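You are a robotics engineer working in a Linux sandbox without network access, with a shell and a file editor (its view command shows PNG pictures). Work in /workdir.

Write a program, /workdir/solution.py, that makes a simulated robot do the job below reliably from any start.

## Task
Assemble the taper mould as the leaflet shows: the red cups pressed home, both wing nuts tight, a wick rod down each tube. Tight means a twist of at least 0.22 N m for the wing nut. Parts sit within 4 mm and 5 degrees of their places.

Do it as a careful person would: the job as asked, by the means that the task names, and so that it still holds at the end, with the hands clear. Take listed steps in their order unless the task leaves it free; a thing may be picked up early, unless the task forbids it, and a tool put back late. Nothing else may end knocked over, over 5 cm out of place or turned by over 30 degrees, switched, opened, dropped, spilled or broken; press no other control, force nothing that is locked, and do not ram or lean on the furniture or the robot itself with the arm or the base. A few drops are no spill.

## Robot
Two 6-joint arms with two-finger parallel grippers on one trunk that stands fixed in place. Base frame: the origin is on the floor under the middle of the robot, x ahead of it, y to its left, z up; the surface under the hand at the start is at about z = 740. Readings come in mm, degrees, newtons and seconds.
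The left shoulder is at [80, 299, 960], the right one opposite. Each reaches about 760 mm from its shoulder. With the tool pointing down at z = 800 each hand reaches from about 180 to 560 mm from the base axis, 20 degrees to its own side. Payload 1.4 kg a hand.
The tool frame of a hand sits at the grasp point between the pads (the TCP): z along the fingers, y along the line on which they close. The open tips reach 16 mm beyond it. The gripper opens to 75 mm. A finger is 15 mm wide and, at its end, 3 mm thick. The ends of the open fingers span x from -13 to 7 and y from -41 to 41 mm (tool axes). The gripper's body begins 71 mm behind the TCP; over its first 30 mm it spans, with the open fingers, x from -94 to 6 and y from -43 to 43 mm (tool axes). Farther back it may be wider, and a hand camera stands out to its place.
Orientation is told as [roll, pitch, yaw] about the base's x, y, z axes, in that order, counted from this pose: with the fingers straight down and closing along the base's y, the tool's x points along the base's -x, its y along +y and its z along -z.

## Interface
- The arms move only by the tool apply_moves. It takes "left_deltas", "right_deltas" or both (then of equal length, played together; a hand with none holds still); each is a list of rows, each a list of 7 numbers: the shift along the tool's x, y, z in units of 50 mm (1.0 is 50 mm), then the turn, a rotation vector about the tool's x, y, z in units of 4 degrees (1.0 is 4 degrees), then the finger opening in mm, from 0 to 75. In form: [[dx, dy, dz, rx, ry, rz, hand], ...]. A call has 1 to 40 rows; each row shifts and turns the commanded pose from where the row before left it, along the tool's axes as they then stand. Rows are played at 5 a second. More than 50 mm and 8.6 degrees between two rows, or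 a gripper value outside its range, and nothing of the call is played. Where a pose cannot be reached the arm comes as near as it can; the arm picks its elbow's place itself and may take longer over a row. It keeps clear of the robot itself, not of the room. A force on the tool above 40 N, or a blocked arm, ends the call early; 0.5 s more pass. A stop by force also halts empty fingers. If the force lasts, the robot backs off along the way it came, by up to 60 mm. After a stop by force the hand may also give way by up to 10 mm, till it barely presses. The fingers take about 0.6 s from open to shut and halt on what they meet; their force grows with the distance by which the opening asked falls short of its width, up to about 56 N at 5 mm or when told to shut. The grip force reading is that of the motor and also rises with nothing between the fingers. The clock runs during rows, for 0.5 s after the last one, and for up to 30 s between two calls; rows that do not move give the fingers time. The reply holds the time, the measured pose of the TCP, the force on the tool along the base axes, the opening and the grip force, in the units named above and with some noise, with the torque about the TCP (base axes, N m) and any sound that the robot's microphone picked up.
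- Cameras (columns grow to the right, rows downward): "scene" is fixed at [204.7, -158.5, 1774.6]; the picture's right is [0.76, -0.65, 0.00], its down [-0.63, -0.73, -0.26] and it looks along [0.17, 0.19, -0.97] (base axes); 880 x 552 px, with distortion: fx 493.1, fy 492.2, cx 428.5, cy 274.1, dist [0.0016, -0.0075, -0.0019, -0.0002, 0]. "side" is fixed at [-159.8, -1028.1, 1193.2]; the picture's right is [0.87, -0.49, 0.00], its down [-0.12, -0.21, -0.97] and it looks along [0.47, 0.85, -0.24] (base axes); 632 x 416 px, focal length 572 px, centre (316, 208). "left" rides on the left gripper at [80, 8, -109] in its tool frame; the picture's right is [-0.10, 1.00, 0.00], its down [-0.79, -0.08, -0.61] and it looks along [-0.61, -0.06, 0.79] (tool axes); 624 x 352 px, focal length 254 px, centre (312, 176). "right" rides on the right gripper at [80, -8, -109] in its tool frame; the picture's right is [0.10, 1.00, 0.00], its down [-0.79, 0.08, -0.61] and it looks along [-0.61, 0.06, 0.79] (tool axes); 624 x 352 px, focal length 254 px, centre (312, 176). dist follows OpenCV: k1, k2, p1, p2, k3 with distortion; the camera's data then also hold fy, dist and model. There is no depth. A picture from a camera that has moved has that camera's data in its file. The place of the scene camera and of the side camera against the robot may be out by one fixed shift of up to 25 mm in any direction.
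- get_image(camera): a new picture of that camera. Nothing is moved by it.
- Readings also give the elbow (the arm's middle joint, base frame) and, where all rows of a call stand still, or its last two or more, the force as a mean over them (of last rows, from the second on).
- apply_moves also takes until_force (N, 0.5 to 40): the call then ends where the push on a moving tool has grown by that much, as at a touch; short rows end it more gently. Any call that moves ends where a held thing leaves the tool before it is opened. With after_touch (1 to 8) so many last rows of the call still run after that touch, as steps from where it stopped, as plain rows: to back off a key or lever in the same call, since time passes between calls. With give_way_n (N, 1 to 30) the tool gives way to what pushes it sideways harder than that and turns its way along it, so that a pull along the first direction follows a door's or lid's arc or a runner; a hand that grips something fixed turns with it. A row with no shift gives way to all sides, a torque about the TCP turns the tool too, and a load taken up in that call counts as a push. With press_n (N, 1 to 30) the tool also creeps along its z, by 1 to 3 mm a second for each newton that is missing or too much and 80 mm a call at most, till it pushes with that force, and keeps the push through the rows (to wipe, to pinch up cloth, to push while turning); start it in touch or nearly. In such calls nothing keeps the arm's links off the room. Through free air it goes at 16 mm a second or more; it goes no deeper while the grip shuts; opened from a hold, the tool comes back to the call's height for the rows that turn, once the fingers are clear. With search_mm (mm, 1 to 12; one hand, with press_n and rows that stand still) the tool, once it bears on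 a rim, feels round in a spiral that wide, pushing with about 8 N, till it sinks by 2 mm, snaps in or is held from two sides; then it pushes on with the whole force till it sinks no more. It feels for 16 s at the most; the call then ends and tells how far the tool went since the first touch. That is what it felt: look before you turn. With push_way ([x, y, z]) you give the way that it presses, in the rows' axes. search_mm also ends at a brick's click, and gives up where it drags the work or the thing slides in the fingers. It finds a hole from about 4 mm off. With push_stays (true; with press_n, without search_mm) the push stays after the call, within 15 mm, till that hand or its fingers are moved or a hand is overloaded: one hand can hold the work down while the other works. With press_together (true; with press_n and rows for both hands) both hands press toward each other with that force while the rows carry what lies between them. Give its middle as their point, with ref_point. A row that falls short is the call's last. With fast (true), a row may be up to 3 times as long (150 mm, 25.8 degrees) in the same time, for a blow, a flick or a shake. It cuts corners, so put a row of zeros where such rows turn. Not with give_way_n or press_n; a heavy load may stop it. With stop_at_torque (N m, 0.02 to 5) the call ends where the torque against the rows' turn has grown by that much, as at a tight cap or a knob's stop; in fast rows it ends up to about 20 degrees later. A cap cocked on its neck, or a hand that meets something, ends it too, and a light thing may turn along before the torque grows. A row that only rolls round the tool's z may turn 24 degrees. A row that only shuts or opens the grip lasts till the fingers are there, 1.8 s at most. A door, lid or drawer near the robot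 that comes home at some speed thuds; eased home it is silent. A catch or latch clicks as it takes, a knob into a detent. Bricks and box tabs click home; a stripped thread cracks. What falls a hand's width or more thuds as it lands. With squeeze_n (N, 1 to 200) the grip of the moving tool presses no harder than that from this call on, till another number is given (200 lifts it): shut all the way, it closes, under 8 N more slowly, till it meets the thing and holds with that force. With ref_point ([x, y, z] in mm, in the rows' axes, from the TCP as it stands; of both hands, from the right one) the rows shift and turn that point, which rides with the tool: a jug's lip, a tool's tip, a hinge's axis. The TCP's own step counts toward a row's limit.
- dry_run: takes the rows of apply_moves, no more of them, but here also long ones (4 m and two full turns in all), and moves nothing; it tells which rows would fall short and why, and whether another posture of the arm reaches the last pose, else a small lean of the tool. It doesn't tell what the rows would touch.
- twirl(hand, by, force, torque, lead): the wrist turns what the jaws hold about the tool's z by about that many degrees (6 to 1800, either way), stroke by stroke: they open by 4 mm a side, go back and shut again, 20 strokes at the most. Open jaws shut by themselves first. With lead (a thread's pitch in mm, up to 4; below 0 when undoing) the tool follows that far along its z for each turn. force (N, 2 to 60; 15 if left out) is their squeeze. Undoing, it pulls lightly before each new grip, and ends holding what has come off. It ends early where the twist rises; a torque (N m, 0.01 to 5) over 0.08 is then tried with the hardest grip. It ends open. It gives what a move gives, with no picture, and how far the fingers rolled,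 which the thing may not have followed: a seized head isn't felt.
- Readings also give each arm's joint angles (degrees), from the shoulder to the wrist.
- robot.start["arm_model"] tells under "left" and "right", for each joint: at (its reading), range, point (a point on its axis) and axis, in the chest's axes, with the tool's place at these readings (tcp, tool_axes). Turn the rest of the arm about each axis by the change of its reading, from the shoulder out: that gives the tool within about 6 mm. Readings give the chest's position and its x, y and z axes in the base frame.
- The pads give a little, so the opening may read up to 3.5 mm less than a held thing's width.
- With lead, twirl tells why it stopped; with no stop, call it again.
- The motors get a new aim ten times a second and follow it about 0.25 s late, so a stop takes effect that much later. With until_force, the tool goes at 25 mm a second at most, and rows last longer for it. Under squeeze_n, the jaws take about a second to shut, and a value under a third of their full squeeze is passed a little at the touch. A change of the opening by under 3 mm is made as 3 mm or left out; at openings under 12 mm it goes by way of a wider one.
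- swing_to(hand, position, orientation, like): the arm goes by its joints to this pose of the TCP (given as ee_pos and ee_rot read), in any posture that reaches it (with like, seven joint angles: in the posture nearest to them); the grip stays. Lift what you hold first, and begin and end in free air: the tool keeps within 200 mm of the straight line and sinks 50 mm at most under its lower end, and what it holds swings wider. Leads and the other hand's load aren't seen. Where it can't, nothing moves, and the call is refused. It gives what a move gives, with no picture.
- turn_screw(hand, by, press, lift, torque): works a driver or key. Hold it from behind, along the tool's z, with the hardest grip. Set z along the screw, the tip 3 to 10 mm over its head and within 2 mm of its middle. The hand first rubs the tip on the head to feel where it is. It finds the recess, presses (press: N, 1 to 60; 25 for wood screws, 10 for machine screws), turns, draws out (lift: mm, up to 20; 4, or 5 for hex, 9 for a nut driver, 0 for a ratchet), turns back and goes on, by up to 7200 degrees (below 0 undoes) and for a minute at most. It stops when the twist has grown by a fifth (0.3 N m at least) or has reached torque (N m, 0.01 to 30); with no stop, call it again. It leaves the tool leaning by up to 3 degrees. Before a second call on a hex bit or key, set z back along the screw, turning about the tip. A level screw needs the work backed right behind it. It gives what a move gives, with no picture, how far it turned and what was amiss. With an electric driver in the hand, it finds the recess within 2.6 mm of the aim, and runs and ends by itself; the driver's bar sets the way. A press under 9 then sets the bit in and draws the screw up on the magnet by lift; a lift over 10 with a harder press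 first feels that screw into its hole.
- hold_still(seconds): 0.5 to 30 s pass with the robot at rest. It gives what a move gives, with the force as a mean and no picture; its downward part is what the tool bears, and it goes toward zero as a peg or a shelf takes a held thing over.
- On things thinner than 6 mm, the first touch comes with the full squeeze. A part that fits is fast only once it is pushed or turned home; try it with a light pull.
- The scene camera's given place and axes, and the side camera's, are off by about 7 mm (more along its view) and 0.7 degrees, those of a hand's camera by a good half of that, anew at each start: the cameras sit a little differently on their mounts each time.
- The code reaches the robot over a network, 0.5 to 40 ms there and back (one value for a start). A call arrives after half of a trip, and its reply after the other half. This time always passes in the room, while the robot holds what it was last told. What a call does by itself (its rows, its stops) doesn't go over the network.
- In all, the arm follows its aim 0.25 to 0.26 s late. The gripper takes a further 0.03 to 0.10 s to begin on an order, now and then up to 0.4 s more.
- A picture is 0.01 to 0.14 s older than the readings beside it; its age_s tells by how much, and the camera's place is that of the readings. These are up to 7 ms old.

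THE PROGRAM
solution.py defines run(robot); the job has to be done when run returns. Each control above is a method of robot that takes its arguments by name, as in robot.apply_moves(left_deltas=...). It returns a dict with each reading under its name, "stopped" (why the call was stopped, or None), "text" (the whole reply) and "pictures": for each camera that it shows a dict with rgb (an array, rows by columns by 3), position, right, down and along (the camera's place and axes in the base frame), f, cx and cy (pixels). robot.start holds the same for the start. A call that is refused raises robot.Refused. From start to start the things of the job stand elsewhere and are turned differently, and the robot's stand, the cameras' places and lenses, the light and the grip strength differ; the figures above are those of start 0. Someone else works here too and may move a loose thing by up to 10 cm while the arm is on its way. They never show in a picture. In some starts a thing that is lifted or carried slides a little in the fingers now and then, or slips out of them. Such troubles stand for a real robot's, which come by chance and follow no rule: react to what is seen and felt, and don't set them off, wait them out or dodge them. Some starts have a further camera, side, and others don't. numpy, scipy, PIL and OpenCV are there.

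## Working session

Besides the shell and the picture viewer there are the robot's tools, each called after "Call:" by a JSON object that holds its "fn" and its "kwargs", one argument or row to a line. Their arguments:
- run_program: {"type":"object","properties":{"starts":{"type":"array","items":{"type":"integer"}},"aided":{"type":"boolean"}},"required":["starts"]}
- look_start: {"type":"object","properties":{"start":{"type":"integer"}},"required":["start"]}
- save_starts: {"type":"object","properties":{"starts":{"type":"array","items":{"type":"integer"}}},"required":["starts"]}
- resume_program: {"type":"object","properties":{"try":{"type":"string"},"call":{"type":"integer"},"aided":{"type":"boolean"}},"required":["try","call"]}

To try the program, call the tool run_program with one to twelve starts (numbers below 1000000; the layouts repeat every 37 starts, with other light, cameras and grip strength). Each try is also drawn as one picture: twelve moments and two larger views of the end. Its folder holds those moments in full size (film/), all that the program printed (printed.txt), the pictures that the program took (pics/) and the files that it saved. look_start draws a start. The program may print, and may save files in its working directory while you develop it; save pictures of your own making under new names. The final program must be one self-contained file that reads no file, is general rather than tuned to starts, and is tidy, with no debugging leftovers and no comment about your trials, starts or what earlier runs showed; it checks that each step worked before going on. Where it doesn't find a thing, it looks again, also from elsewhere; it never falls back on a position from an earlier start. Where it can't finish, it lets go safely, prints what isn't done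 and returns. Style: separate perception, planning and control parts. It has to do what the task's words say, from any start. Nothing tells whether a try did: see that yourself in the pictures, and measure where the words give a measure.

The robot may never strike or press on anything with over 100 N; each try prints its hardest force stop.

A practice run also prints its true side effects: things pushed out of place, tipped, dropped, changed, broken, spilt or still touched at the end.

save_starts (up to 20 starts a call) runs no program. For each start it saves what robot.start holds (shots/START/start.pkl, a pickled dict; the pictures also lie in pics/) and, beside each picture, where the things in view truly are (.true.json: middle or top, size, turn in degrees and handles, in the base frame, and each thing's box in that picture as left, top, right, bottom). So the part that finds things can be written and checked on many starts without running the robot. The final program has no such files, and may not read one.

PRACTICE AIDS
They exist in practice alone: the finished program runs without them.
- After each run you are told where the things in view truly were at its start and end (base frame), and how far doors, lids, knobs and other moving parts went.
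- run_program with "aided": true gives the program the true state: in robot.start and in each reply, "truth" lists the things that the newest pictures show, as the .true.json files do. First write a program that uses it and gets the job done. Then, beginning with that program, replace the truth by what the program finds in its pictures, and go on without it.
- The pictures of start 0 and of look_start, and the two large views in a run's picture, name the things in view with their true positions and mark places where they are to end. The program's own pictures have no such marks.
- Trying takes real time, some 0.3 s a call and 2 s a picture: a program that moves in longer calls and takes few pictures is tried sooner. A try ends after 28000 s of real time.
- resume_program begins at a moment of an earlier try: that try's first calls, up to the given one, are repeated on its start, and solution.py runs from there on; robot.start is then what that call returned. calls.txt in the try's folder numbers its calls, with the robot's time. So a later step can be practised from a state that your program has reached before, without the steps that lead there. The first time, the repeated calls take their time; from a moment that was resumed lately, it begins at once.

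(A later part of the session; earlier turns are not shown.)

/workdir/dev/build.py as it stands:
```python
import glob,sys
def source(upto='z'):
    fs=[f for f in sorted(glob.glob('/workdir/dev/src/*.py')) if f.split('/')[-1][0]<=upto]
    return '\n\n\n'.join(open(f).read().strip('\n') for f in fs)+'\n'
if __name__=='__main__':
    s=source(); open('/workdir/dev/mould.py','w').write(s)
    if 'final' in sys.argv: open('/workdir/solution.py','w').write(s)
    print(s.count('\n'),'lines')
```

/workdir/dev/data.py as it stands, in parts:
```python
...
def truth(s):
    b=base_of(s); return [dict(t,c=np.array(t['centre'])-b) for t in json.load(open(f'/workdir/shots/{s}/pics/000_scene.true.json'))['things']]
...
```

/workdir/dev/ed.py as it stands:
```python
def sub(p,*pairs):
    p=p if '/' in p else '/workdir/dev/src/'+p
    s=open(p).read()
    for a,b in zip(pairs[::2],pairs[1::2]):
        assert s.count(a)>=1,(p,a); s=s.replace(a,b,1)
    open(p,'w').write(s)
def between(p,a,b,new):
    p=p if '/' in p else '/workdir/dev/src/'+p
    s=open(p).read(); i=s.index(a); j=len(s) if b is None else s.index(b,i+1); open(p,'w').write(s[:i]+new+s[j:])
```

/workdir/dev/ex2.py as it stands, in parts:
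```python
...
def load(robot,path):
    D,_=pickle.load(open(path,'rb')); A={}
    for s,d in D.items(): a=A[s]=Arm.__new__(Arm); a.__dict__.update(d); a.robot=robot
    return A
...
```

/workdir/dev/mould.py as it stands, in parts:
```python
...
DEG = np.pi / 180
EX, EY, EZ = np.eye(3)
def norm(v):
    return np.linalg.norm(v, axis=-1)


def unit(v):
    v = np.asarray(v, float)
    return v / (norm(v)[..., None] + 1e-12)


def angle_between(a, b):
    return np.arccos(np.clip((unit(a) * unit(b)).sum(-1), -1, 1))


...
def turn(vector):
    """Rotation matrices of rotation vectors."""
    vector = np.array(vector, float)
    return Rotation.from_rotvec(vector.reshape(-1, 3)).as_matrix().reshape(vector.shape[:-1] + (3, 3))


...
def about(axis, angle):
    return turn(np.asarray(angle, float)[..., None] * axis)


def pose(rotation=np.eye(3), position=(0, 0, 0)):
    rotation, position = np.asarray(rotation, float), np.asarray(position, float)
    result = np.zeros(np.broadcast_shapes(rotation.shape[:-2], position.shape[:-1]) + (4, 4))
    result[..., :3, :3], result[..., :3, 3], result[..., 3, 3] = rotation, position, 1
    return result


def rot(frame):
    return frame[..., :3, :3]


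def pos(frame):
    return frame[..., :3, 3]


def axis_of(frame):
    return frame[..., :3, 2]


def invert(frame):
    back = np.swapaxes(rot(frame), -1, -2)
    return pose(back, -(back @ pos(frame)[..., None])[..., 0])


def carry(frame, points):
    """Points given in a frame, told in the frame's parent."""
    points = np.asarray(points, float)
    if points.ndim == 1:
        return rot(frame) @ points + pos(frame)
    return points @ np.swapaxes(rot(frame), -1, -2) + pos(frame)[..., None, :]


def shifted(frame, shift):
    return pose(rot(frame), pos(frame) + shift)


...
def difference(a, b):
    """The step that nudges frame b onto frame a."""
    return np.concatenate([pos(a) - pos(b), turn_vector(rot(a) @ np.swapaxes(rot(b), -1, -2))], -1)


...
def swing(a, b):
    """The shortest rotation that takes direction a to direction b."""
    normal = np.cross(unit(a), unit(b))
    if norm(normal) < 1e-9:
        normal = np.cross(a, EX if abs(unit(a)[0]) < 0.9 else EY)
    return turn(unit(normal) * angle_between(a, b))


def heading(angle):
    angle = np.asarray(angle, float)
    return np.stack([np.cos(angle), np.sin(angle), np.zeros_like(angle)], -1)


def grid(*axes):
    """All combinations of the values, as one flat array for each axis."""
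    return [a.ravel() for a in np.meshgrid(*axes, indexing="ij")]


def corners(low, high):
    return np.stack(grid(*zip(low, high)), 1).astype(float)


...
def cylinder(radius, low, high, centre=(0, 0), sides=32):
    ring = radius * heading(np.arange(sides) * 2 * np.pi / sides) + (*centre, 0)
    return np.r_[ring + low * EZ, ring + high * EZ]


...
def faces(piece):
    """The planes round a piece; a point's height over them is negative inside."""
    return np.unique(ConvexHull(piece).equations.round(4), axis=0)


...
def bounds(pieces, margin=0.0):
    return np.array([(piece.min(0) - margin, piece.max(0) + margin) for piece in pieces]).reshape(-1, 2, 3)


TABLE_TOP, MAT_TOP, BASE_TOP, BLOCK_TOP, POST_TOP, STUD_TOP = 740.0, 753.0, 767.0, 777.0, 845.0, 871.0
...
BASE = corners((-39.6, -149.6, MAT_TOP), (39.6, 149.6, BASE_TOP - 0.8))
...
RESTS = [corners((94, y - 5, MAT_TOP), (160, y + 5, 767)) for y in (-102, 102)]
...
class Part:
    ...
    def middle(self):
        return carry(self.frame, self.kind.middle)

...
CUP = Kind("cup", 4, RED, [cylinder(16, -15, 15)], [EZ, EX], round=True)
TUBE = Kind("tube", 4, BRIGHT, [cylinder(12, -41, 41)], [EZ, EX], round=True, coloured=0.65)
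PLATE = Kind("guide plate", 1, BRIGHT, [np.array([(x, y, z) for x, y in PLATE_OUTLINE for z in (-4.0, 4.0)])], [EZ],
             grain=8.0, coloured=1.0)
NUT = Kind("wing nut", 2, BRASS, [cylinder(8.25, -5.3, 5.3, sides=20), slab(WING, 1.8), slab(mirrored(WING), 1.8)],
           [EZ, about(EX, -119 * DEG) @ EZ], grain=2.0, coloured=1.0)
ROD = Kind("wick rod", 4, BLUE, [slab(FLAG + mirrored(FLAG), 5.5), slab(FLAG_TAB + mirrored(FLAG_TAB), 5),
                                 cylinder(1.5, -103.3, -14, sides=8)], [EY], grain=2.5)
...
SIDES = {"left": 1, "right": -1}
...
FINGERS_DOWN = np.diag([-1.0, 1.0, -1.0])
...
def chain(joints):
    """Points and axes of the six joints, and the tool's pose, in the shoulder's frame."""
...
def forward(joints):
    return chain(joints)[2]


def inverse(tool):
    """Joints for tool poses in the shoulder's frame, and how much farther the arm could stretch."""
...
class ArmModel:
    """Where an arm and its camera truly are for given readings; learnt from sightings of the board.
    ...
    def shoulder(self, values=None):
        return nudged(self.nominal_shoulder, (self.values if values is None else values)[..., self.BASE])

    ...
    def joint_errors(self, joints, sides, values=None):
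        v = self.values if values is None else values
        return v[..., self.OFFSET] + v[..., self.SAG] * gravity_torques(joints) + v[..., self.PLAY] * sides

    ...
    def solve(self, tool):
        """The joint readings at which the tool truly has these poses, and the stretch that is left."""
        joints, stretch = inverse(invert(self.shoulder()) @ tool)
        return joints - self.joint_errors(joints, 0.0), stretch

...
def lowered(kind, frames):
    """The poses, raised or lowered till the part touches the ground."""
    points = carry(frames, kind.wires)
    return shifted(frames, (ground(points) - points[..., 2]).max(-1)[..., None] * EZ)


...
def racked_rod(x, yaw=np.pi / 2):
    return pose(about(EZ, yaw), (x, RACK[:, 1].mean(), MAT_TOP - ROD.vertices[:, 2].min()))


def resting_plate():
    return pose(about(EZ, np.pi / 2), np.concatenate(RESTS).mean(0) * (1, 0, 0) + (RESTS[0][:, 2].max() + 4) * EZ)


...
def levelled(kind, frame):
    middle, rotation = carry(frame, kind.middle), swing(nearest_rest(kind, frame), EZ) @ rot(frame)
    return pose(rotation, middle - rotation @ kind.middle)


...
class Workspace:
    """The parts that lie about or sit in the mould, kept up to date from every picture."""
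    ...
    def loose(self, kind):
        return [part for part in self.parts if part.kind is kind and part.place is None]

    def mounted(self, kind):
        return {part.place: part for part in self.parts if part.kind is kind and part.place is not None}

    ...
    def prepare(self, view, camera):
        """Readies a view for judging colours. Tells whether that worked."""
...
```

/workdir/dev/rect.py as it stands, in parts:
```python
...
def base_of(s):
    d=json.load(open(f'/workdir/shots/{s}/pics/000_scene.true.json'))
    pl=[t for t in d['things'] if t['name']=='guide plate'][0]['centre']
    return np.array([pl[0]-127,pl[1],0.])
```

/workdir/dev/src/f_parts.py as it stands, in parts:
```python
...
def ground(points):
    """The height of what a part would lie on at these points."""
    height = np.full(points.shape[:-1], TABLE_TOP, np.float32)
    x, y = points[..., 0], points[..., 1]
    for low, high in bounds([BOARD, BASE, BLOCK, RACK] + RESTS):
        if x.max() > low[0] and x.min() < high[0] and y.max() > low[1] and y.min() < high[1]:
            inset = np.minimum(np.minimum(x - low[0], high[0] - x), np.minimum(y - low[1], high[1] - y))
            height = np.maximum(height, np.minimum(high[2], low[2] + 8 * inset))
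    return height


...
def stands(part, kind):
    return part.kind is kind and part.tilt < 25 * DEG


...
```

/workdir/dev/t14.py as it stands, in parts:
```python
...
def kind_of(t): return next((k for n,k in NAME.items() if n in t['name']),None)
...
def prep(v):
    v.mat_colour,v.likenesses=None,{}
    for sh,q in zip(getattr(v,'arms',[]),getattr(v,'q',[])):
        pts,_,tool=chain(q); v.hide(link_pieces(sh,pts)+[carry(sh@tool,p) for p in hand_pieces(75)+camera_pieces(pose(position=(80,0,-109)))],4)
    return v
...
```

```bash
cd /workdir; python3 - <<'E'
import sys; sys.path.insert(0,'dev')
from ed import *
sub('f_parts.py','low[2] + 8 * inset','low[2] + 8 * (inset - 1.5)')
E
cat > dev/src/h_clearance.py <<'E'
# ======================================================================================================
# Planning: reach, clearance and routes
# ======================================================================================================

TABLE = corners((-260, -900, 700), (700, 900, TABLE_TOP))
FLOORS = [TABLE, BOARD, BASE, BLOCK] + RESTS
FIXTURES = [RACK] + POSTS + [cylinder(radius, MAT_TOP, top, (x, y), 8) for x, y, radius, top in PEGS]
LEAST_GAP, GOOD_GAP, TRAVEL_GAP = 3.0, 9.0, 14.0
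LEAST_BEND = 22 * DEG


class Obstacles:
    """Convex pieces to keep clear of. The fingers may come closer to the floors than to the others."""

    def __init__(self, pieces, floors=FLOORS):
        self.pieces = [(piece.min(0), piece.max(0), (faces(piece) + (0, 0, 0, allowance)).astype(np.float32))
                       for group, allowance in ((pieces, 0.0), (floors, 2.6)) for piece in group]

    def gaps(self, balls):
        """The least gap, up to a little over the one for travel, for each set of balls (x, y, z, radius)."""
        flat, far = balls.reshape(-1, 4).astype(np.float32), TRAVEL_GAP + 1
        gaps = np.full(len(flat), far, np.float32)
        lows, highs = (np.ascontiguousarray(flat[:, :3].T + sign * (flat[:, 3] + far)) for sign in (-1, 1))
        low_most, high_most = lows.min(1, initial=np.inf), highs.max(1, initial=-np.inf)
        for low, high, planes in self.pieces:
            if (low < high_most).all() and (high > low_most).all():
                near = np.flatnonzero((lows[2] < high[2]) & (lows[1] < high[1]) & (highs[1] > low[1]))
                near = near[(lows[0, near] < high[0]) & (highs[0, near] > low[0])]
                heights = (planes[:, :3] @ flat[near, :3].T + planes[:, 3:]).max(0)
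                gaps[near] = np.minimum(gaps[near], heights - flat[near, 3])
        return gaps.reshape(balls.shape[:-1]).min(-1)


def hand_balls():
    """Balls that fill the shut hand, and for each the side to which it moves as the hand opens."""
    levels, balls = np.array(FINGER_LEVELS[::-1]), []
    for z in (14.7, 10, 4, -3, -11, -21, -33, -47, -62):
        back, radius = np.interp(z, levels[:, 0], levels[:, 1]), np.interp(z, levels[:, 0], levels[:, 2]) / 2
        for x in np.linspace(back + radius, FINGER_FRONT - radius, int((FINGER_FRONT - back) / (2 * radius + 4)) + 2):
            balls += [(x, side * radius, z, radius + 0.02 * (14.7 - z), side) for side in (1, -1)]
    balls += [(x, y, -84, 19, 0) for x in (-80, -56, -32, -8) for y in (-29, 0, 29)]
    balls += [(-44, 0, z, 36, 0) for z in (-115, -145)] + [(x, 0, -117, 12, 0) for x in (5, 25, 45, 65)]
    return np.array(balls + [(87, y, -119, 24, 0) for y in (-6, 6)])


HAND_BALLS = hand_balls()


def arm_balls(model, joints, opening, load=np.zeros((0, 3))):
    """Balls that fill the hand, the wrist and the forearm at these joint readings, with a load's points."""
    points, axes, tool = chain(joints + model.joint_errors(joints, 0.0))
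    hand = HAND_BALLS[:, :3] + np.asarray(opening)[..., None, None] / 2 * HAND_BALLS[:, 4:] * EY
    elbow, pitch, lean = points[..., 2, :], points[..., 3, :], points[..., 4, :]
    links = [lean, lean + 60 * axes[..., 4, :], pitch, 0.75 * pitch + 0.25 * elbow, 0.5 * pitch + 0.5 * elbow]
    centres = np.concatenate([carry(tool, hand), np.stack(links, -2), carry(tool, load)], -2)
    radii = np.r_[HAND_BALLS[:, 3], 40, 40, 42, 36, 36, np.zeros(len(load))]
    return np.concatenate([carry(model.shoulder(), centres), radii[:, None] + 0 * centres[..., :1]], -1)


def strain(joints):
    """A cost for postures near the ends of the arm's reach; infinite beyond them."""
    margin = np.minimum(joints - JOINT_LOW, JOINT_HIGH - joints).min(-1)
    margin = np.minimum(margin - 3 * DEG, joints[..., 2] + np.pi / 2 - LEAST_BEND)
    margin = np.minimum(margin, 70 * DEG - abs(joints[..., 4]))
    return np.where(margin > 0, np.maximum(1 - margin / (12 * DEG), 0) ** 2, np.inf)


def slant(tools):
    return angle_between(axis_of(tools), -EZ)


def raised(joints, heights):
    """The joints with the hand so much higher, or as near to that as the arm gets."""
    tools = shifted(forward(joints), heights[..., None] * EZ)
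    for _ in range(3):
        lifted, stretch = inverse(tools)
        lack = np.maximum((UPPER_ARM + FOREARM) * (1 - np.cos(LEAST_BEND / 2)) - stretch, 0)
        tools = shifted(tools, -1.1 * lack[..., None] * heading(lifted[..., 0]))
    lifted = np.clip(inverse(tools)[0], JOINT_LOW + 2 * DEG, JOINT_HIGH - 2 * DEG)
    lifted[..., 4:] = joints[..., 4:]
    return lifted


def upper_hull(heights):
    """The lowest arch that passes over all these evenly spaced heights."""
    first, last, between = np.ix_(*[np.arange(len(heights))] * 3)
    chords = heights[first] + (heights[last] - heights[first]) * (between - first) / np.maximum(last - first, 1)
    return np.where((first <= between) & (between <= last), chords, 0).max((0, 1))


def route(model, start, goal, opening, load, obstacles):
    """Joint readings that lead from one posture to another in an arch over everything."""
    count = int(np.clip(abs(goal - start).max() / (2.5 * DEG), 3, 48))
    direct, heights = np.linspace(start, goal, count), np.arange(0, 260, 12.0)
    postures = raised(direct[:, None] + 0 * heights[:, None], heights + 0 * direct[:, :1])
    gaps = obstacles.gaps(arm_balls(model, postures, opening, load))
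    tight = gaps < np.minimum(TRAVEL_GAP, gaps.max(1, keepdims=True))
    needed = np.where(tight.any(1), heights[np.minimum(len(heights) - np.argmax(tight[:, ::-1], 1), len(heights) - 1)], 0)
    arch = upper_hull(np.maximum(needed, np.maximum(np.r_[needed[1:], 0], np.r_[0, needed[:-1]])))
    climb, sink = np.arange(0, arch[0], 10), np.arange(0, arch[-1], 10)[::-1]
    return raised(direct[np.r_[0 * climb, np.arange(count), 0 * sink - 1].astype(int)], np.r_[climb, arch, sink])[1:]
E
cat > dev/src/i_plans.py <<'E'
# ======================================================================================================
# Planning: grips and moves
# ======================================================================================================


def tube_middle():
    return 826.0


PLACES = {
    CUP: [pose(position=(0, y, BASE_TOP + 15)) for y in SOCKETS],
    TUBE: [pose(position=(0, y, 826.0)) for y in SOCKETS],
    PLATE: [pose(about(EZ, np.pi / 2), (0, 0, POST_TOP + 4))],
    NUT: [pose(position=(0, y, STUD_TOP + 3)) for y in STUDS],
    ROD: [pose(position=(0, y, 874.0)) for y in SOCKETS],
}
ENTRY = {CUP: 15.0, TUBE: 18.0, PLATE: 31.0, NUT: 8.0, ROD: 103.0}  # from where a part is lowered into its place
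FINGER_ROOM, RELEASE_ROOM = 8.0, 5.0
REGRIP_COST = 8.0


@dataclass
class Grips:
    """Ways to hold a kind of part: the tool's poses in the part's frame, the widths, and how poor each is."""

    tools: np.ndarray
    widths: np.ndarray
    costs: np.ndarray

    def __getitem__(self, chosen):
        return Grips(self.tools[chosen], self.widths[chosen], self.costs[chosen])


def make_grips(*families):
    """Each family: the turn about the part's z, the width, the points taken and the pads' points, with costs."""
    tools, widths, costs = [], [], []
    for spin, width, points, pads in families:
        for *point, point_cost in points:
            for x, z, pad_cost in pads:
                turned = about(EZ, spin * DEG) @ about(EY, np.arange(-180, 180, 7.5) * DEG) @ FINGERS_DOWN
                tools.append(pose(turned, point) @ pose(position=(-x, 0, -z)))
                widths += [width] * len(turned)
                costs += [point_cost + pad_cost] * len(turned)
    return Grips(np.concatenate(tools), np.array(widths, float), np.array(costs, float))


TIP_PADS = [(-1, 10, 0), (-0.5, 12, 0.6), (2.5, 12.5, 1.2), (-7, 7.5, 0.3), (-6, 10, 1.0)]
GRIPS = {
    CUP: make_grips((0, 32, [(0, 0, 5, 0), (0, 0, 9, 0.3)], [(-1, 10, 0.2), (-3, 6, 0)])),
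    TUBE: make_grips((0, 24, [(0, 0, 25, 0), (0, 0, 8, 0.5)], [(-1, 9, 0.6), (-3, 3, 0)])),
    PLATE: make_grips((0, 44, [(x, 0, 0, (x / 45) ** 2) for x in (-70, -35, 0, 35, 70)], [(-1, 9, 0.4), (-4, 3, 0)])),
    NUT: make_grips((0, 16.5, [(0, 0, 1.2, 0), (0, 0, 3, 0.8)], TIP_PADS[:2]), (90, 38.2, [(0, 0, 8.8, 1)], TIP_PADS)),
    ROD: make_grips((0, 5.5, [(0, 0, 3, 0)], [(-1, 9, 0)]), (90, 30, [(0, 0, 0, 1)], TIP_PADS[:2] + TIP_PADS[3:4])),
}


@dataclass
class Move:
    """A plan to take a part with one arm, and to put it into its place or down for a new grip."""

    cost: float = np.inf
    side: str = None
    part: Part = None
    tool: np.ndarray = None  # where the part is taken
    width: float = 0.0
    place: int = None
    goal: np.ndarray = None  # the part's pose when it is let go


def spins(kind, free=False):
    """The turns about a part's z that make no difference."""
    return pose(about(EZ, np.arange(0, 360, 15 if kind.round or free else 180) * DEG))


def cheapest(*moves):
    return min(moves, key=lambda move: move.cost, default=Move())


class Planner:
    """Chooses the arm, the grip and the way of each move."""

    def __init__(self, workspace, models):
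        self.workspace, self.models = workspace, models

    def obstacles(self, but=None, also=()):
        plates = [part for part in self.workspace.mounted(PLATE).values() if part is not but]
        pieces = [piece for part in self.workspace.parts if part is not but and part not in plates
                  for piece in part.pieces]
        room = [self.workspace.platform + np.sign(PLATFORM - PLATFORM.mean(0)) * 12] + (self.workspace.leaflet or [])
        return Obstacles(pieces + FIXTURES + room + list(also), FLOORS + [plate.pieces[0] for plate in plates])

    def rate(self, side, tools, openings, rise, obstacles, costs, keep=3):
        """For a table of tool poses, the cheapest of each column that can be reached from straight above.

        Gives the costs and the rows.
        """
        model, shape = self.models[side], tools.shape[:2]
        costs = np.where(slant(tools) < 62 * DEG, costs + np.zeros(shape), np.inf)
        live = np.isfinite(costs)
        joints = np.zeros((3, *shape, 6))
        joints[:, live] = model.solve(shifted(tools[live], np.array([0, 0.4, 1])[:, None, None] * rise * EZ))[0]
        costs[live] += strain(joints[0, live]) + 0.5 * strain(joints[2, live]) + 0.2 * joints[0, live, 5] ** 2
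        openings, checked = openings + np.zeros(shape), ~np.isfinite(costs)
        for _ in range(4):
            rank = np.argsort(np.argsort(np.where(checked, np.inf, costs), 0), 0)
            due = ~checked & (rank < keep) & (costs < np.where(checked, costs, np.inf).min(0) - 0.2)
            if due.any():
                gaps = obstacles.gaps(arm_balls(model, joints[:, due], openings[due])).min(0)
                crowding = 2 * np.maximum((GOOD_GAP - gaps) / (GOOD_GAP - LEAST_GAP), 0) ** 2
                costs[due] += np.where(gaps > LEAST_GAP, crowding, np.inf)
                checked |= due
        costs[~checked] = np.inf
        return costs.min(0), costs.argmin(0)

    def takings(self, side, part, grips, obstacles):
        """The cost of taking a part with each grip, and the tool's poses for it."""
        frame = part.frame
        if part.kind.round and part.tilt > 3 * DEG:
            frame = pose(about(EZ, np.arctan2(frame[1, 2], frame[0, 2])) @ about(EY, part.tilt), pos(frame))
        tools = (frame @ spins(part.kind))[:, None] @ grips.tools
        skew = np.arcsin(abs(tools[..., 2, 1]).clip(0, 1))
        costs = np.where(skew < 40 * DEG, grips.costs + (slant(tools) / (45 * DEG)) ** 2 + (skew / (25 * DEG)) ** 2, np.inf)
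        rise = 52 if stands(part, ROD) else 35
        costs, rows = self.rate(side, tools, grips.widths + 2 * FINGER_ROOM, rise, obstacles, costs)
        return costs, tools[rows, np.arange(len(rows))]

    def fittings(self, side, kind, place, grips, obstacles):
        """The cost of putting a part into its place with each grip, and the part's poses for it."""
        goals = PLACES[kind][place] @ spins(kind, free=kind is NUT)
        tools = goals[:, None] @ grips.tools
        costs = np.where(slant(tools) < 53 * DEG, (slant(tools) / (25 * DEG if kind in (CUP, NUT) else 35 * DEG)) ** 2, np.inf)
        costs, rows = self.rate(side, tools, grips.widths + 2 * RELEASE_ROOM, max(ENTRY[kind], 25), obstacles, costs)
        return costs, goals[rows]

    def spots(self, part):
        """Free places on the mat to put a part down at, with a cost for little room."""
        x, y = grid(np.arange(-120, 141, 20.0), np.arange(-270, 281, 20.0))
        places = np.c_[x, y, np.full(len(x), MAT_TOP + 8)]
        boxes = bounds(self.workspace.pieces(part) + FIXTURES + [BASE] + RESTS)
        room = norm(np.maximum(boxes[:, 0, :2] - places[:, None, :2], places[:, None, :2] - boxes[:, 1, :2]).clip(0)).min(1)
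        reaches = np.array([norm(places - pos(model.shoulder()) * (1, 1, 0) - places[0, 2] * EZ)
                            for model in self.models.values()])
        costs = np.where(room > part.kind.radius + 8, np.maximum(1 - (room - part.kind.radius) / 45, 0) ** 2, np.inf)
        chosen = []
        for handiness in (reaches.max(0), abs(reaches[0] - 370), abs(reaches[1] - 370)):
            order = 3 * costs + handiness / 60
            for _ in range(3):
                order[[norm(places - places[i]) < 45 for i in chosen] and
                      np.any([norm(places - places[i]) < 45 for i in chosen], 0)] = np.inf
                if np.isfinite(order.min()):
                    chosen.append(order.argmin())
        return [(places[i], costs[i]) for i in chosen]

    def settings(self, side, kind, state, grips, obstacles):
        """The cost of putting a part down with each grip so that it comes to rest in a pose, and its poses for it."""
        turns = spins(kind, free=kind is NUT) if axis_of(state)[2] > 0.9 else spins(kind)
        frames = (state @ turns)[:, None] @ np.ones((len(grips.costs), 1, 1)) * 0 if False else (state @ turns)[:, None]
        tools = frames @ grips.tools
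        tips = np.array([0, 8, 16, 23, 30] if kind in (CUP, NUT) else [0])[:, None, None] * DEG
        easing = turn(unit(np.cross(axis_of(tools), -EZ)) * np.minimum(tips, slant(tools))[..., None])
        rotations = easing @ rot(frames)
        low = (rotations[..., 2, :] @ kind.vertices.T).min(-1)
        middles = carry(state, kind.middle) * (1, 1, 0) - rotations @ kind.middle * (1, 1, 0)
        goals = pose(rotations, middles + (MAT_TOP - low)[..., None] * EZ).reshape(-1, len(grips.costs), 4, 4)
        tools = goals @ grips.tools
        costs = np.repeat((tips[:, 0] / (17 * DEG)) ** 2, len(turns), 0) + (slant(tools) / (45 * DEG)) ** 2
        costs = np.where(abs(tools[..., 2, 1]) < 0.6, costs, np.inf)
        costs, rows = self.rate(side, tools, grips.widths + 2 * FINGER_ROOM, 30, obstacles, costs, keep=5)
        return costs, goals[rows, np.arange(len(rows))]
E
echo
```

```text
(no output)
```

```bash
cd /workdir; python3 - <<'E'
import sys; sys.path.insert(0,'dev')
from ed import *
sub('i_plans.py','''def tube_middle():
    return 826.0


''','')
between('i_plans.py','@dataclass\nclass Move','def spins','''@dataclass
class Taking:
    """A plan to take a part, with the cost of all that follows from it."""

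    cost: float = np.inf
    side: str = None
    part: Part = None
    tool: np.ndarray = None
    width: float = 0.0


@dataclass
class Putting:
    """A plan to put a held part into a place or, without one, down for a new grip."""

    cost: float = np.inf
    goal: np.ndarray = None
    place: int = None


''')
sub('i_plans.py','''def cheapest(*moves):
    return min(moves, key=lambda move: move.cost, default=Move())
''','''def cheapest(plans):
    return min(plans, key=lambda plan: plan.cost)
''')
between('i_plans.py','    def spots(self',None,'''    def spots(self, part):
        """Free places on the mat to put a part down at: some that both arms reach, and some handy for each."""
        x, y = grid(np.arange(-120, 141, 15.0), np.arange(-270, 281, 15.0))
        places = np.c_[x, y]
        boxes = bounds(self.workspace.pieces(part) + FIXTURES + [BASE] + RESTS)[..., :2]
        room = norm(np.maximum(boxes[:, 0] - places[:, None], places[:, None] - boxes[:, 1]).clip(0)).min(1)
        room = room - min(part.kind.radius, 25)
        costs = np.where(room > 8, 4 * np.maximum(1 - room / 45, 0) ** 2, np.inf)
        reaches = np.array([norm(places - pos(model.shoulder())[:2]) for model in self.models.values()])
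        chosen = []
        for awkwardness in [reaches.max(0), abs(reaches[0] - 400), abs(reaches[1] - 400)] * 3:
            best = np.argmin(costs + awkwardness / 50)
            if np.isfinite(costs[best]):
                chosen.append(np.r_[places[best], MAT_TOP])
                costs[norm(places - places[best]) < 40] = np.inf
        return chosen

    def rests(self, part):
        """Poses in which a part could wait for a new grip: upright ones first, then lying ones."""
        kind, spots = part.kind, self.spots(part)
        for up in kind.rests:
            yaws = [0] if kind.round and up[2] == 1 else (0, 90, 45, 135) if up[2] == 1 else np.arange(12) * 150
            frames = [pose(about(EZ, yaw * DEG) @ swing(up, EZ), spot) for spot in spots for yaw in yaws]
            yield [lowered(kind, shifted(frame, -rot(frame) @ kind.middle)) for frame in frames]

    def settings(self, side, kind, rest, grips, obstacles):
        """The cost of putting a part down with each grip so that it comes to a rest, and its poses for it.

        A squat part may be let go tipped; it rights itself.
        """
        turns = spins(kind) if axis_of(rest)[2] > 0.9 or kind.round else np.eye(4)[None]
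        frames, tips = (rest @ turns)[:, None], np.array([0, 8, 16, 23, 30])[:, None, None] * DEG
        if kind not in (CUP, NUT) or axis_of(rest)[2] < 0.9:
            tips = tips[:1]
        tools = frames @ grips.tools
        rotations = turn(unit(np.cross(axis_of(tools), -EZ)) * np.minimum(tips, slant(tools))[..., None]) @ rot(frames)
        positions = carry(rest, kind.middle) - rotations @ kind.middle
        positions[..., 2] = MAT_TOP - (rotations[..., 2, :] @ kind.vertices.T).min(-1)
        goals = pose(rotations, positions).reshape(-1, len(grips.costs), 4, 4)
        tools = goals @ grips.tools
        costs = np.repeat((tips[:, 0] / (17 * DEG)) ** 2, len(turns), 0) + (slant(tools) / (45 * DEG)) ** 2
        costs = np.where(abs(tools[..., 2, 1]) < 0.6, costs, np.inf)
        costs, rows = self.rate(side, tools, grips.widths + 2 * FINGER_ROOM, 30, obstacles, costs, keep=5)
        return costs, goals[rows, np.arange(len(rows))]

    def free_places(self, kind):
        return [place for place in range(kind.count) if place not in self.workspace.mounted(kind)]

    def finishes(self, side, kind, grips, obstacles):
        """For each grip, the best way straight into a free place."""
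        options = [(*self.fittings(side, kind, place, grips, obstacles), place) for place in self.free_places(kind)]
        return [cheapest(Putting(costs[i], goals[i], place) for costs, goals, place in options)
                for i in range(len(grips.costs))]

    def detours(self, side, part, grips, obstacles, finish_costs):
        """For each grip, the best way to put a part down so that either arm can go on from there."""
        kind, best = part.kind, [Putting()] * len(grips.costs)
        rightable = np.where(slant(GRIPS[kind].tools) < 76 * DEG, REGRIP_COST + 4, 2 * REGRIP_COST + 4)
        for rests in self.rests(part):
            found = 0
            for rest in rests:
                costs, goals = self.settings(side, kind, rest, grips, obstacles)
                if np.isfinite(costs).any():
                    waiting = Part(kind, rest)
                    around = obstacles.plus(waiting.pieces)
                    prospect = min((self.takings(other, waiting, GRIPS[kind], around)[0]
                                    + np.minimum(finish_costs[other], rightable)).min() for other in self.models)
                    best = [cheapest([old, Putting(REGRIP_COST + cost + prospect, goal)])
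                            for old, cost, goal in zip(best, costs, goals)]
                    found += prospect < rightable.min() + (0 if axis_of(rest)[2] > 0.9 else 3)
                    if found > 2:
                        return best
            if found:
                break
        return best

    def finish_costs(self, kind, obstacles):
        return {side: np.array([putting.cost for putting in self.finishes(side, kind, GRIPS[kind], obstacles)])
                for side in self.models}

    def plan_taking(self, parts, sides=SIDES):
        """The best way to take one of these parts of a kind: for its place if that can be, else for a detour."""
        kind, obstacles = parts[0].kind, self.obstacles()
        grips, finish_costs = GRIPS[kind], self.finish_costs(kind, self.obstacles(but=parts[0]))
        options = [(side, part, *self.takings(side, part, grips, obstacles)) for part in parts for side in sides]
        plans = [Taking()]
        for side, part, costs, tools in options:
            i = np.argmin(costs + finish_costs[side])
            plans.append(Taking(costs[i] + finish_costs[side][i], side, part, tools[i], grips.widths[i]))
        for side, part, costs, tools in sorted(options, key=lambda option: option[2].min()):
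            if cheapest(plans).cost > REGRIP_COST + costs.min() + 4 * (cheapest(plans).cost > REGRIP_COST * 2 or 1):
                chosen = np.flatnonzero(np.isfinite(costs))
                detours = self.detours(side, part, grips[chosen], self.obstacles(but=part), finish_costs)
                plans += [Taking(costs[i] + detour.cost, side, part, tools[i], grips.widths[i])
                          for i, detour in zip(chosen, detours)]
                if np.isfinite(cheapest(plans).cost):
                    break
        return cheapest(plans)

    def plan_putting(self, side, part, grip, width):
        """The best way on with a part that is held with this pose of the tool in its frame."""
        grips, obstacles = Grips(grip[None], np.array([width]), np.zeros(1)), self.obstacles(but=part)
        plans = self.finishes(side, part.kind, grips, obstacles)
        if plans[0].cost > REGRIP_COST + 4:
            plans += self.detours(side, part, grips, obstacles, self.finish_costs(part.kind, obstacles))
        return cheapest(plans)
''')
sub('i_plans.py',' + 4 * (cheapest(plans).cost > REGRIP_COST * 2 or 1):',' + 4:','''    def obstacles(self, but=None, also=()):''','''    def obstacles(self, but=None):''',' + room + list(also),',' + room,')
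sub('h_clearance.py','''    def gaps(self''','''    def plus(self, pieces):
        more = Obstacles(pieces, [])
        more.pieces += self.pieces
        return more

    def gaps(self''')
E
python3 dev/build.py
cat > dev/t17.py <<'E'
"""planner on true layouts"""
from t14 import *
def true_parts(s,rng):
    P=[]
    for t in truth(s):
        k=kind_of(t); c=t['c']
        if k is None: continue
        if k is ROD: f=racked_rod(c[0])
        elif k is PLATE: f=resting_plate()
        elif k is NUT:
            R=about(EZ,t['yaw']*DEG)@about(EX,t['tilt']*DEG)
            if t['tilt'] in(95,153,154): R=R@about(EZ,22*DEG)
            f=lowered(k,pose(R,c-R@[0,0,5]))
        elif t['tilt']<5: f=pose(position=c)
        else:
            out=np.array([np.sign(c[0]),0,0.]) if abs(c[1])<385 and abs(c[0])>160 else EY
            if k is TUBE: f=pose(swing(EZ,out),c)
            else: f=pose(turn(np.cross(EZ,out)*t['tilt']*DEG),c)
        P.append(Part(k,f))
    return P
def world(s):
    rng=np.random.default_rng(0); v=SV[s][1]; W=Workspace(v.B,rng); W.prepare(prep(v),'scene'); W.parts=true_parts(s,rng)
    M={a:ArmModel(sh,pose(position=(80,0,-109))) for a,sh in zip(SIDES,v.arms)}
    return W,Planner(W,M)
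SV=pickle.load(open('/workdir/tmp/sv.pkl','rb'))
if __name__=='__main__':
  kinds=[k for k in(CUP,TUBE,PLATE,NUT,ROD)]
  for s in map(int,sys.argv[1:]):
    W,P=world(s); t0=time.time(); o=f'{s} {base_of(s)[:2].astype(int)}'
    for k in kinds:
        o+=' '+k.name.split()[-1][0].upper()+':'; n=0
        while W.loose(k) and n<10:
            n+=1; tk=P.plan_taking(W.loose(k))
            if not np.isfinite(tk.cost):
                o+=' FAIL'+str([(p.middle[:2].astype(int).tolist(),round(p.tilt/DEG)) for p in W.loose(k)])
                for p,i in zip(W.loose(k),P.free_places(k)): p.frame=PLACES[k][i]; p.place=i
                break
            pt=P.plan_putting(tk.side,tk.part,invert(tk.part.frame)@tk.tool,tk.width)
            if not np.isfinite(pt.cost): o+=' NOPUT'; break
            o+=f" {tk.side[0]}{slant(tk.tool)/DEG:.0f}>{slant(pt.goal@invert(tk.part.frame)@tk.tool)/DEG:.0f}"
            if pt.place is None:
                o+='s' ; tk.part.frame=lowered(k,levelled(k,pt.goal))
                if tk.part.tilt>.1: o+='L'
            else: tk.part.frame,tk.part.place=pt.goal,pt.place
    print(o,f'{time.time()-t0:.0f}s',flush=True)
E
(python3 dev/t17.py 0 1 2 3 4 5 > /tmp/o1 2>&1 & python3 dev/t17.py 6 7 8 9 10 11 >/tmp/o2 2>&1; wait); cat /tmp/o1 /tmp/o2
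```

```text
1691 lines
0 [460  30] C: r0>0 l0>0 l38>53 FAIL[([198, 242], 90)] T: l8>8 l8>8 l15>15 l23>23 P: r23>23 N: r1>1sL r51>45s l8>8 r14>14sL r51>45s r0>0 R: r15>15 r23>23 r30>30 r38>38 8s
1 [510  30] C: l8>8 l15>15 l23>23 l30>30 T: l8>8 l15>15 l23>23 l30>30 P: FAIL[([127, 0], 0)] N: r1>1sL r44>52s l8>8 FAIL[([102, -235], 119)] R: r45>45 r53>53 FAIL[([-25, -319], 0), ([116, -319], 0)] 5s
2 [460 -20] C: r0>0 l8>8 r15>15 l15>15 T: l8>8 l15>15 l23>23 l15>15sL r37>53 P: r53>53 N: FAIL[([12, -393], 95), ([36, -254], 119)] R: r15>15 r23>23 r30>30 r38>38 4s
3 [510 -20] C: r8>8 l8>8 l23>23 l40>53 T: l8>8 r15>15 l8>8sL l52>38 l8>8sL l45>45s r15>15 P: FAIL[([127, 0], 0)] N: r44>45s l8>8 FAIL[([27, -195], 119)] R: r38>38 r38>38 FAIL[([-95, -319], 0), ([-25, -319], 0)] 6s
4 [510 -20] C: r8>8 l15>15 l30>30 FAIL[([206, 369], 90)] T: l15>15 l23>23 r30>30 l38>38 P: FAIL[([127, 0], 0)] N: FAIL[([46, -247], 119), ([2, -203], 119)] R: r38>38 r45>45 FAIL[([-95, -319], 0), ([44, -319], 0)] 3s
5 [ 460 -120] C: r0>0 r0>0 r0>0 l15>15 T: r0>0 l23>23 l38>53 FAIL[([214, 395], 90)] P: FAIL[([127, 0], 0)] N: r22>22sL r51>45s r0>0 r9>9sL r51>45s l15>15 R: r8>8 r15>15 r15>15 r23>23 8s
6 [ 510 -120] C: r8>8 l30>30 r30>30 l45>45 T: r8>8 l23>23 l38>38 l45>45 P: FAIL[([127, 0], 0)] N: r1>1sL l51>45s r8>8 FAIL[([-82, -269], 119)] R: r38>38 r38>38 r38>38 r45>45 5s
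7 [510  80] C: l0>0 l8>8 l15>15 FAIL[([139, 416], 90)] T: l8>8 l15>15 l15>15 l30>30 P: FAIL[([127, 0], 0)] N: r44>45s l8>8 FAIL[([-91, -260], 119)] R: r45>45 r53>53 FAIL[([-95, -319], 0), ([44, -319], 0)] 4s
8 [460 -20] C: r0>0 l8>8 l38>38sL r52>38 l27>51s r8>8 T: l8>8 r8>8 l15>15 l30>30 P: r53>53 N: FAIL[([-17, -208], 119), ([55, -394], 82)] R: r23>23 r23>23 r30>30 r38>38 5s
9 [510 -70] C: l15>15 l38>38 l38>38 r15>52s r0>0 T: r15>15 l23>23 l38>38 l30>30 P: FAIL[([127, 0], 0)] N: r44>45s r8>8 FAIL[([72, -254], 119)] R: r38>38 r38>38 FAIL[([-95, -319], 0), ([-25, -319], 0)] 5s
10 [460  30] C: l0>0 r8>8 l0>0 l23>23 T: l8>8 l8>8 r15>15 l15>15 P: FAIL[([127, 0], 0)] N: r1>1sL r51>45s l8>8 FAIL[([-26, -272], 119)] R: r30>30 r38>38 FAIL[([-95, -319], 0), ([-25, -319], 0)] 7s
11 [410 -20] C: r0>0 r0>0 l0>0 l8>8 T: l0>0 l15>15 l38>53 l38>53 P: r23>23 N: FAIL[([-118, -378], 153), ([9, -188], 119)] R: r8>8 r15>15 r15>15 r23>23 5s
```

```bash
cd /workdir; python3 - <<'E'
import sys; sys.path.insert(0,'dev')
from ed import *
between('i_plans.py','@dataclass\nclass Grips','@dataclass\nclass Putting','''@dataclass
class Grips:
    """Ways to hold a part: the tool's poses in the part's frame, and how poor each is."""

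    tools: np.ndarray
    costs: np.ndarray

    def __getitem__(self, chosen):
        return Grips(self.tools[chosen], self.costs[chosen])


def make_grips(*families):
    """Each family: the turn about the part's z and x, the points taken and the pads' points, with costs."""
    tools, costs = [], []
    for spin, skew, points, pads in families:
        turned = about(EZ, spin * DEG) @ about(EX, skew * DEG) @ about(EY, np.arange(-180, 180, 7.5) * DEG) @ FINGERS_DOWN
        for *point, point_cost in points:
            for x, z, pad_cost in pads:
                tools.append(pose(turned, point) @ pose(position=(-x, 0, -z)))
                costs += [point_cost + pad_cost + abs(skew) / 10] * len(turned)
    return Grips(np.concatenate(tools), np.array(costs))


TIP_PADS = [(-1, 10, 0), (-0.5, 12, 0.6), (-7, 7.5, 0.3), (-6, 10, 1.0), (2.5, 12.5, 1.2)]
PLATE_POINTS = [(x, 0, 0, (x / 35) ** 2) for x in (-60, -30, 0, 30, 60)]
GRIPS = {
    CUP: make_grips((0, 0, [(0, 0, 5, 0), (0, 0, 9, 0.3)], [(-1, 10, 0.2), (-3, 6, 0)])),
    TUBE: make_grips((0, 0, [(0, 0, 25, 0), (0, 0, 8, 0.5)], [(-1, 9, 0.6), (-3, 3, 0)])),
    PLATE: make_grips(*[(0, skew, PLATE_POINTS, [(-1, 9, 0.6), (-4, 1, 0)]) for skew in (0, 14, -14, 22, -22)]),
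    NUT: make_grips((0, 0, [(0, 0, 1.2, 0), (0, 0, 3, 0.8)], TIP_PADS[:2]), (90, 0, [(0, 0, 8.8, 1)], TIP_PADS)),
    ROD: make_grips((0, 0, [(0, 0, 3, 0)], [(-1, 9, 0)]), (90, 0, [(0, 0, 0, 1)], TIP_PADS[:3])),
}


def pinches(part):
    """Grips across a squat part from any side, for one that lies where its own grips don't reach it."""
    yaw, tilt = grid(np.arange(0, 360, 15) * DEG, np.arange(-52, 53, 13) * DEG)
    rotations, points = about(EZ, yaw) @ about(EY, tilt) @ FINGERS_DOWN, carry(part.frame, part.kind.wires)
    closing = rotations[..., 1]
    spans = closing @ points.T
    ends = [np.exp((sign * spans - (sign * spans).max(1, keepdims=True)) / 0.7) for sign in (1, -1)]
    first, second = (weights @ points / weights.sum(1, keepdims=True) for weights in ends)
    opposed = angle_between(first - second, closing) < 28 * DEG
    middles = np.where(opposed[:, None], (first + second) / 2, part.middle)
    middles += closing * ((spans.max(1) + spans.min(1)) / 2 - (middles * closing).sum(1))[:, None]
    tools = [invert(part.frame) @ pose(rotations, middles) @ pose(position=(-x, 0, -z)) for x, z, _ in TIP_PADS[:3]]
    return Grips(np.concatenate(tools), np.concatenate([4.0 - opposed + cost for _, _, cost in TIP_PADS[:3]]))


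def widths(kind, tools):
    """How wide a part is between the fingers, for poses of the tool in its frame."""
    return np.ptp(tools[..., :3, 1] @ kind.vertices.T, axis=-1)


@dataclass
class Taking:
    """A plan to take a part, with the cost of all that follows from it."""

    cost: float = np.inf
    side: str = None
    part: Part = None
    tool: np.ndarray = None
    grip: np.ndarray = None  # the tool's pose in the part's frame once the fingers have shut

    @property
    def opening(self):
        return widths(self.part.kind, invert(self.part.frame) @ self.tool) + 2 * FINGER_ROOM


''')
between('i_plans.py','    def takings(','    def fittings','''    def takings(self, side, part, grips, obstacles):
        """The cost of taking a part with each grip, and the tool's poses for it.

        The fingers may come askew to the flag of a standing rod; they turn it as they shut.
        """
        kind, frame = part.kind, part.frame
        if kind.round and part.tilt > 3 * DEG:
            frame = pose(about(EZ, np.arctan2(frame[1, 2], frame[0, 2])) @ about(EY, part.tilt), pos(frame))
        turns = spins(kind, free=stands(part, ROD)) if grips is GRIPS[kind] else (invert(frame) @ part.frame)[None]
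        tools = (frame @ turns)[:, None] @ grips.tools
        skew = np.arcsin(abs(tools[..., 2, 1]).clip(0, 1))
        costs = grips.costs + (slant(tools) / (45 * DEG)) ** 2 + np.where(skew < 40 * DEG, (skew / (25 * DEG)) ** 2, np.inf)
        if stands(part, ROD):
            askew = abs(turns[:, 1, :1]) * np.where(abs(grips.tools[:, 1, 1]) > 0.5, 1, 10)
            costs = costs + np.where(askew < 0.8, 2 * askew ** 2, np.inf)
        openings = widths(kind, turns[:, None] @ grips.tools) + 2 * FINGER_ROOM
        costs, rows = self.rate(side, tools, openings, 52 if stands(part, ROD) else 30, obstacles, costs)
        return costs, tools[rows, np.arange(len(rows))]

''')
sub('i_plans.py','costs, rows = self.rate(side, tools, grips.widths + 2 * RELEASE_ROOM, max(ENTRY[kind], 25), obstacles, costs)','''openings = widths(kind, grips.tools) + 2 * RELEASE_ROOM
        costs, rows = self.rate(side, tools, openings, max(ENTRY[kind], 25), obstacles, costs)''',
'self.rate(side, tools, grips.widths + 2 * FINGER_ROOM, 30, obstacles, costs, keep=5)','self.rate(side, tools, widths(kind, grips.tools) + 2 * RELEASE_ROOM, 30, obstacles, costs, keep=5)')
between('i_plans.py','    def plan_taking',None,'''    def plan_taking(self, parts, sides=SIDES):
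        """The best way to take one of these parts of a kind: for its place if that can be, else for a detour."""
        kind, obstacles = parts[0].kind, self.obstacles()
        finish_costs, best = self.finish_costs(kind, self.obstacles(but=parts[0])), Taking()
        for regular in (True, False)[:2 if kind in (CUP, NUT) else 1]:
            options = []
            for part in parts:
                grips = GRIPS[kind] if regular else pinches(part)
                options += [(side, part, grips, *self.takings(side, part, grips, obstacles)) for side in sides]
            for side, part, grips, costs, tools in options * regular:
                i = np.argmin(costs + finish_costs[side])
                best = cheapest([best, Taking(costs[i] + finish_costs[side][i], side, part, tools[i], grips.tools[i])])
            for side, part, grips, costs, tools in sorted(options, key=lambda option: option[3].min()):
                if best.cost > REGRIP_COST + costs.min() + 4:
                    chosen = np.argsort(costs)[:min(70, np.isfinite(costs).sum())]
                    detours = self.detours(side, part, grips[chosen], self.obstacles(but=part), finish_costs)
                    best = cheapest([best] + [Taking(costs[i] + detour.cost, side, part, tools[i], grips.tools[i])
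                                              for i, detour in zip(chosen, detours)])
                    if best.cost < 2 * REGRIP_COST + 8:
                        break
            if np.isfinite(best.cost):
                break
        return best

    def plan_putting(self, side, part, grip):
        """The best way on with a part that is held with this pose of the tool in its frame."""
        grips, obstacles = Grips(grip[None], np.zeros(1)), self.obstacles(but=part)
        plans = self.finishes(side, part.kind, grips, obstacles)
        if plans[0].cost > REGRIP_COST + 4:
            plans += self.detours(side, part, grips, obstacles, self.finish_costs(part.kind, obstacles))
        return cheapest(plans)
''')
sub('i_plans.py','''        kind, spots = part.kind, self.spots(part)
        for up in kind.rests:''','''        kind, spots = part.kind, self.spots(part)
        for up in kind.rests * (kind is not ROD):''')
sub('/workdir/dev/t17.py','P.plan_putting(tk.side,tk.part,invert(tk.part.frame)@tk.tool,tk.width)','P.plan_putting(tk.side,tk.part,tk.grip)','pt.goal@invert(tk.part.frame)@tk.tool','pt.goal@tk.grip',
'''            if not np.isfinite(tk.cost):
''','''            if not np.isfinite(tk.cost) and k is ROD and W.mounted(k):
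                tk=P.plan_taking(list(W.mounted(k).values())); o+=' m'
            if not np.isfinite(tk.cost):
''',"            if pt.place is None:\n","            if k is PLATE: o+=f' sk{np.arcsin(abs(tk.tool[2,1]))/DEG:.0f} off{abs(pos(tk.tool@pose(position=(-4,0,1)))[1]):.0f}'\n            if pt.place is None:\n")
E
python3 dev/build.py
(python3 dev/t17.py 0 1 2 3 4 5 > /tmp/o1 2>&1 & python3 dev/t17.py 6 7 8 9 10 11 >/tmp/o2 2>&1; wait); cat /tmp/o1 /tmp/o2
```

```text
1727 lines
0 [460  30] C: r0>0 l0>0 l38>53 l39>34sL l40>53 T: l8>8 l8>8 l15>15 l23>23 P: r26>26 sk14 off0 N: r1>1sL r51>45s l8>8 r14>14sL r51>45s r0>0 R: r15>15 r23>23 r30>30 r38>38 11s
1 [510  30] C: l8>8 l15>15 l23>23 l30>30 T: l8>8 l15>15 l23>23 l30>30 P: l47>47 sk14 off64 N: r1>1sL r44>52s l8>8 r26>26sL r44>52s r15>15 R: r45>45 r53>53 m l38>38 r53>53 m l23>23 m l23>23 m l23>23 m l23>23 m l23>23 m l23>23 8s
2 [460 -20] C: r0>0 l8>8 r15>15 l15>15 T: l8>8 l15>15 l23>23 l15>15sL r37>53 P: r26>26 sk14 off0 N: r13>52s r0>0 r13>13sL r51>45s l8>8 R: r15>15 r23>23 r30>30 r38>38 8s
3 [510 -20] C: l8>8 l15>15 l23>23 l40>53 T: l8>8 r15>15 l8>8sL l52>38 l8>8sL l45>45s r15>15 P: l47>47 sk14 off34 N: r44>45s l8>8 r0>0sL r51>45s r8>8 R: r38>38 r38>38 m l38>38 r38>38 m l38>38 r38>38 11s
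4 [510 -20] C: r8>8 l15>15 l30>30 l52>52sL l0>60s l23>23 T: l15>15 l23>23 r30>30 l38>38 P: r47>47 sk14 off64 N: r0>0sL r51>45s l15>15 FAIL[([46, -247], 119)] R: r38>38 r45>45 m r30>30 r45>45 m l45>45 m l30>30 m l45>45 m l30>30 m l45>45 m l30>30 9s
5 [ 460 -120] C: r0>0 r0>0 r0>0 l15>15 T: r0>0 l23>23 l38>53 FAIL[([214, 395], 90)] P: r14>14 sk14 off3 N: r22>22sL r51>45s r0>0 r9>9sL r51>45s l15>15 R: r8>8 r15>15 r15>15 r23>23 9s
6 [ 510 -120] C: r8>8 l30>30 r30>30 l45>45 T: r8>8 l23>23 l38>38 l45>45 P: r20>20 sk14 off5 N: r1>1sL l51>45s r8>8 r0>0sL l51>45s r23>23 R: r38>38 r38>38 r38>38 r45>45 9s
7 [510  80] C: l0>0 l8>8 l15>15 l52>37s r15>15 T: l8>8 l15>15 l15>15 l30>30 P: l47>47 sk14 off34 N: r44>45s l8>8 r0>0sL r51>45s r15>15 R: r45>45 r53>53 m l38>38 r53>53 m l23>23 m l23>23 m l23>23 m l23>23 m l23>23 m l23>23 9s
8 [460 -20] C: r0>0 l8>8 l38>38sL r52>38 l27>51s r8>8 T: l8>8 r8>8 l15>15 l30>30 P: r26>26 sk14 off0 N: r0>0sL l44>52s l8>8 FAIL[([55, -394], 82)] R: r23>23 r23>23 r30>30 r38>38 9s
9 [510 -70] C: l15>15 l38>38 l38>38 r15>52s r0>0 T: r15>15 l23>23 l38>38 l30>30 P: r47>47 sk14 off34 N: r44>45s r8>8 FAIL[([72, -254], 119)] R: r38>38 r38>38 m r23>23 r38>38 m r30>30 r38>38 6s
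10 [460  30] C: l0>0 r8>8 l0>0 l23>23 T: l8>8 l8>8 r15>15 l15>15 P: l33>33 sk14 off1 N: r1>1sL r51>45s l8>8 r0>0sL l44>52s r8>8 R: r30>30 r38>38 m l23>23 r38>38 m l23>23 r38>38 10s
11 [410 -20] C: r0>0 r0>0 l0>0 l8>8 T: l0>0 l15>15 l38>53 l38>53 P: r23>23 sk0 off0 N: r0>0sL l44>45s r0>0 FAIL[([-118, -378], 153)] R: r8>8 r15>15 r15>15 r23>23 9s
```

```bash
cd /workdir; cat > dev/d.py <<'E'
from t17 import *
import mould
for s,k,xy in((4,NUT,(46,-247)),(9,NUT,(72,-254)),(8,NUT,(55,-394)),(11,NUT,(-118,-378)),(5,TUBE,(214,395))):
    W,P=world(s); part=min(W.loose(k),key=lambda p:norm(p.middle[:2]-xy)); W.parts=[p for p in W.parts if p is part or p.kind is ROD]
    side='right' if k is NUT else 'left'; print(s,part.middle,axis_of(part.frame),part.frame[:3,0])
    for g in(GRIPS[k],pinches(part)):
        for name,o in(('none',Obstacles([],[])),('floors',Obstacles([])),('self',Obstacles(part.pieces)),('fix',Obstacles(part.pieces+FIXTURES)),('all',P.obstacles())):
            c,t=P.takings(side,part,g,o); print(name,np.isfinite(c).sum(),end='; ')
        print()
    fc=P.finish_costs(k,P.obstacles(but=part)); ch=np.flatnonzero(np.isfinite(c))
    if len(ch): print([round(d.cost,1) for d in P.detours(side,part,g[ch],P.obstacles(but=part),fc)][:20],slant(t[ch])/DEG)
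E
python3 dev/d.py
```

```text
4 [  46.3 -247.8  761.3] [-0.6 -0.6 -0.5] [ 0.7 -0.7  0. ]
none 40; floors 7; self 7; fix 5; all 0; 
none 251; floors 44; self 44; fix 10; all 0; 
9 [  72.9 -254.5  761.3] [-0.5 -0.7 -0.5] [ 0.8 -0.5  0. ]
none 80; floors 19; self 19; fix 3; all 0; 
none 177; floors 20; self 20; fix 10; all 1; 
[np.float64(25.6)] [13.]
8 [  55.3 -394.   749.3] [ 0.9 -0.5  0.1] [0.5 0.9 0. ]
none 45; floors 0; self 0; fix 0; all 0; 
none 285; floors 36; self 36; fix 32; all 11; 
[inf, inf, inf, inf, inf, inf, inf, inf, inf, inf, inf] [39. 13. 26. 39. 13. 39. 26. 13. 26. 39. 13.]
11 [-118.1 -378.8  767.6] [-0.4 -0.1 -0.9] [-0.1 -1.   0.2]
none 124; floors 63; self 28; fix 17; all 3; 
none 390; floors 339; self 339; fix 227; all 109; 
[inf, inf, inf, inf, inf, inf, inf, inf, inf, inf, inf, inf, inf, inf, inf, inf, inf, inf, inf, inf] [39. 39. 26. 26.  0.  0. 13. 26. 39. 52.  0. 13. 26. 39. 52. 13.  0. 13. 26. 39. 52.  0. 13. 26. 39. 52.  0. 13. 26. 39.  0. 13. 26. 39. 26. 39. 39. 39. 39. 26. 26.  0.  0. 13. 26. 39. 52. 13.  0.
 13. 26. 39. 52. 13.  0. 13. 26. 39. 52.  0. 13. 26. 39. 52.  0. 13. 26. 39.  0. 13. 26. 39. 26. 39. 39. 26. 26. 26.  0.  0. 13. 26. 39. 52.  0. 13. 26. 39. 52.  0. 13. 26. 39. 52.  0. 13. 26. 39.
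 52.  0. 13. 26. 39. 52. 13. 26. 39. 26. 39.]
5 [214. 395. 752.] [0. 1. 0.] [ 1.  0. -0.]
none 72; floors 0; self 0; fix 0; all 0; 
none 36; floors 10; self 10; fix 8; all 8; 
[np.float64(12.8), np.float64(14.4), np.float64(23.5), np.float64(14.8), np.float64(12.8), np.float64(14.0), np.float64(23.4), np.float64(13.8)] [39. 39. 39. 39. 39. 39. 39. 39.]
```

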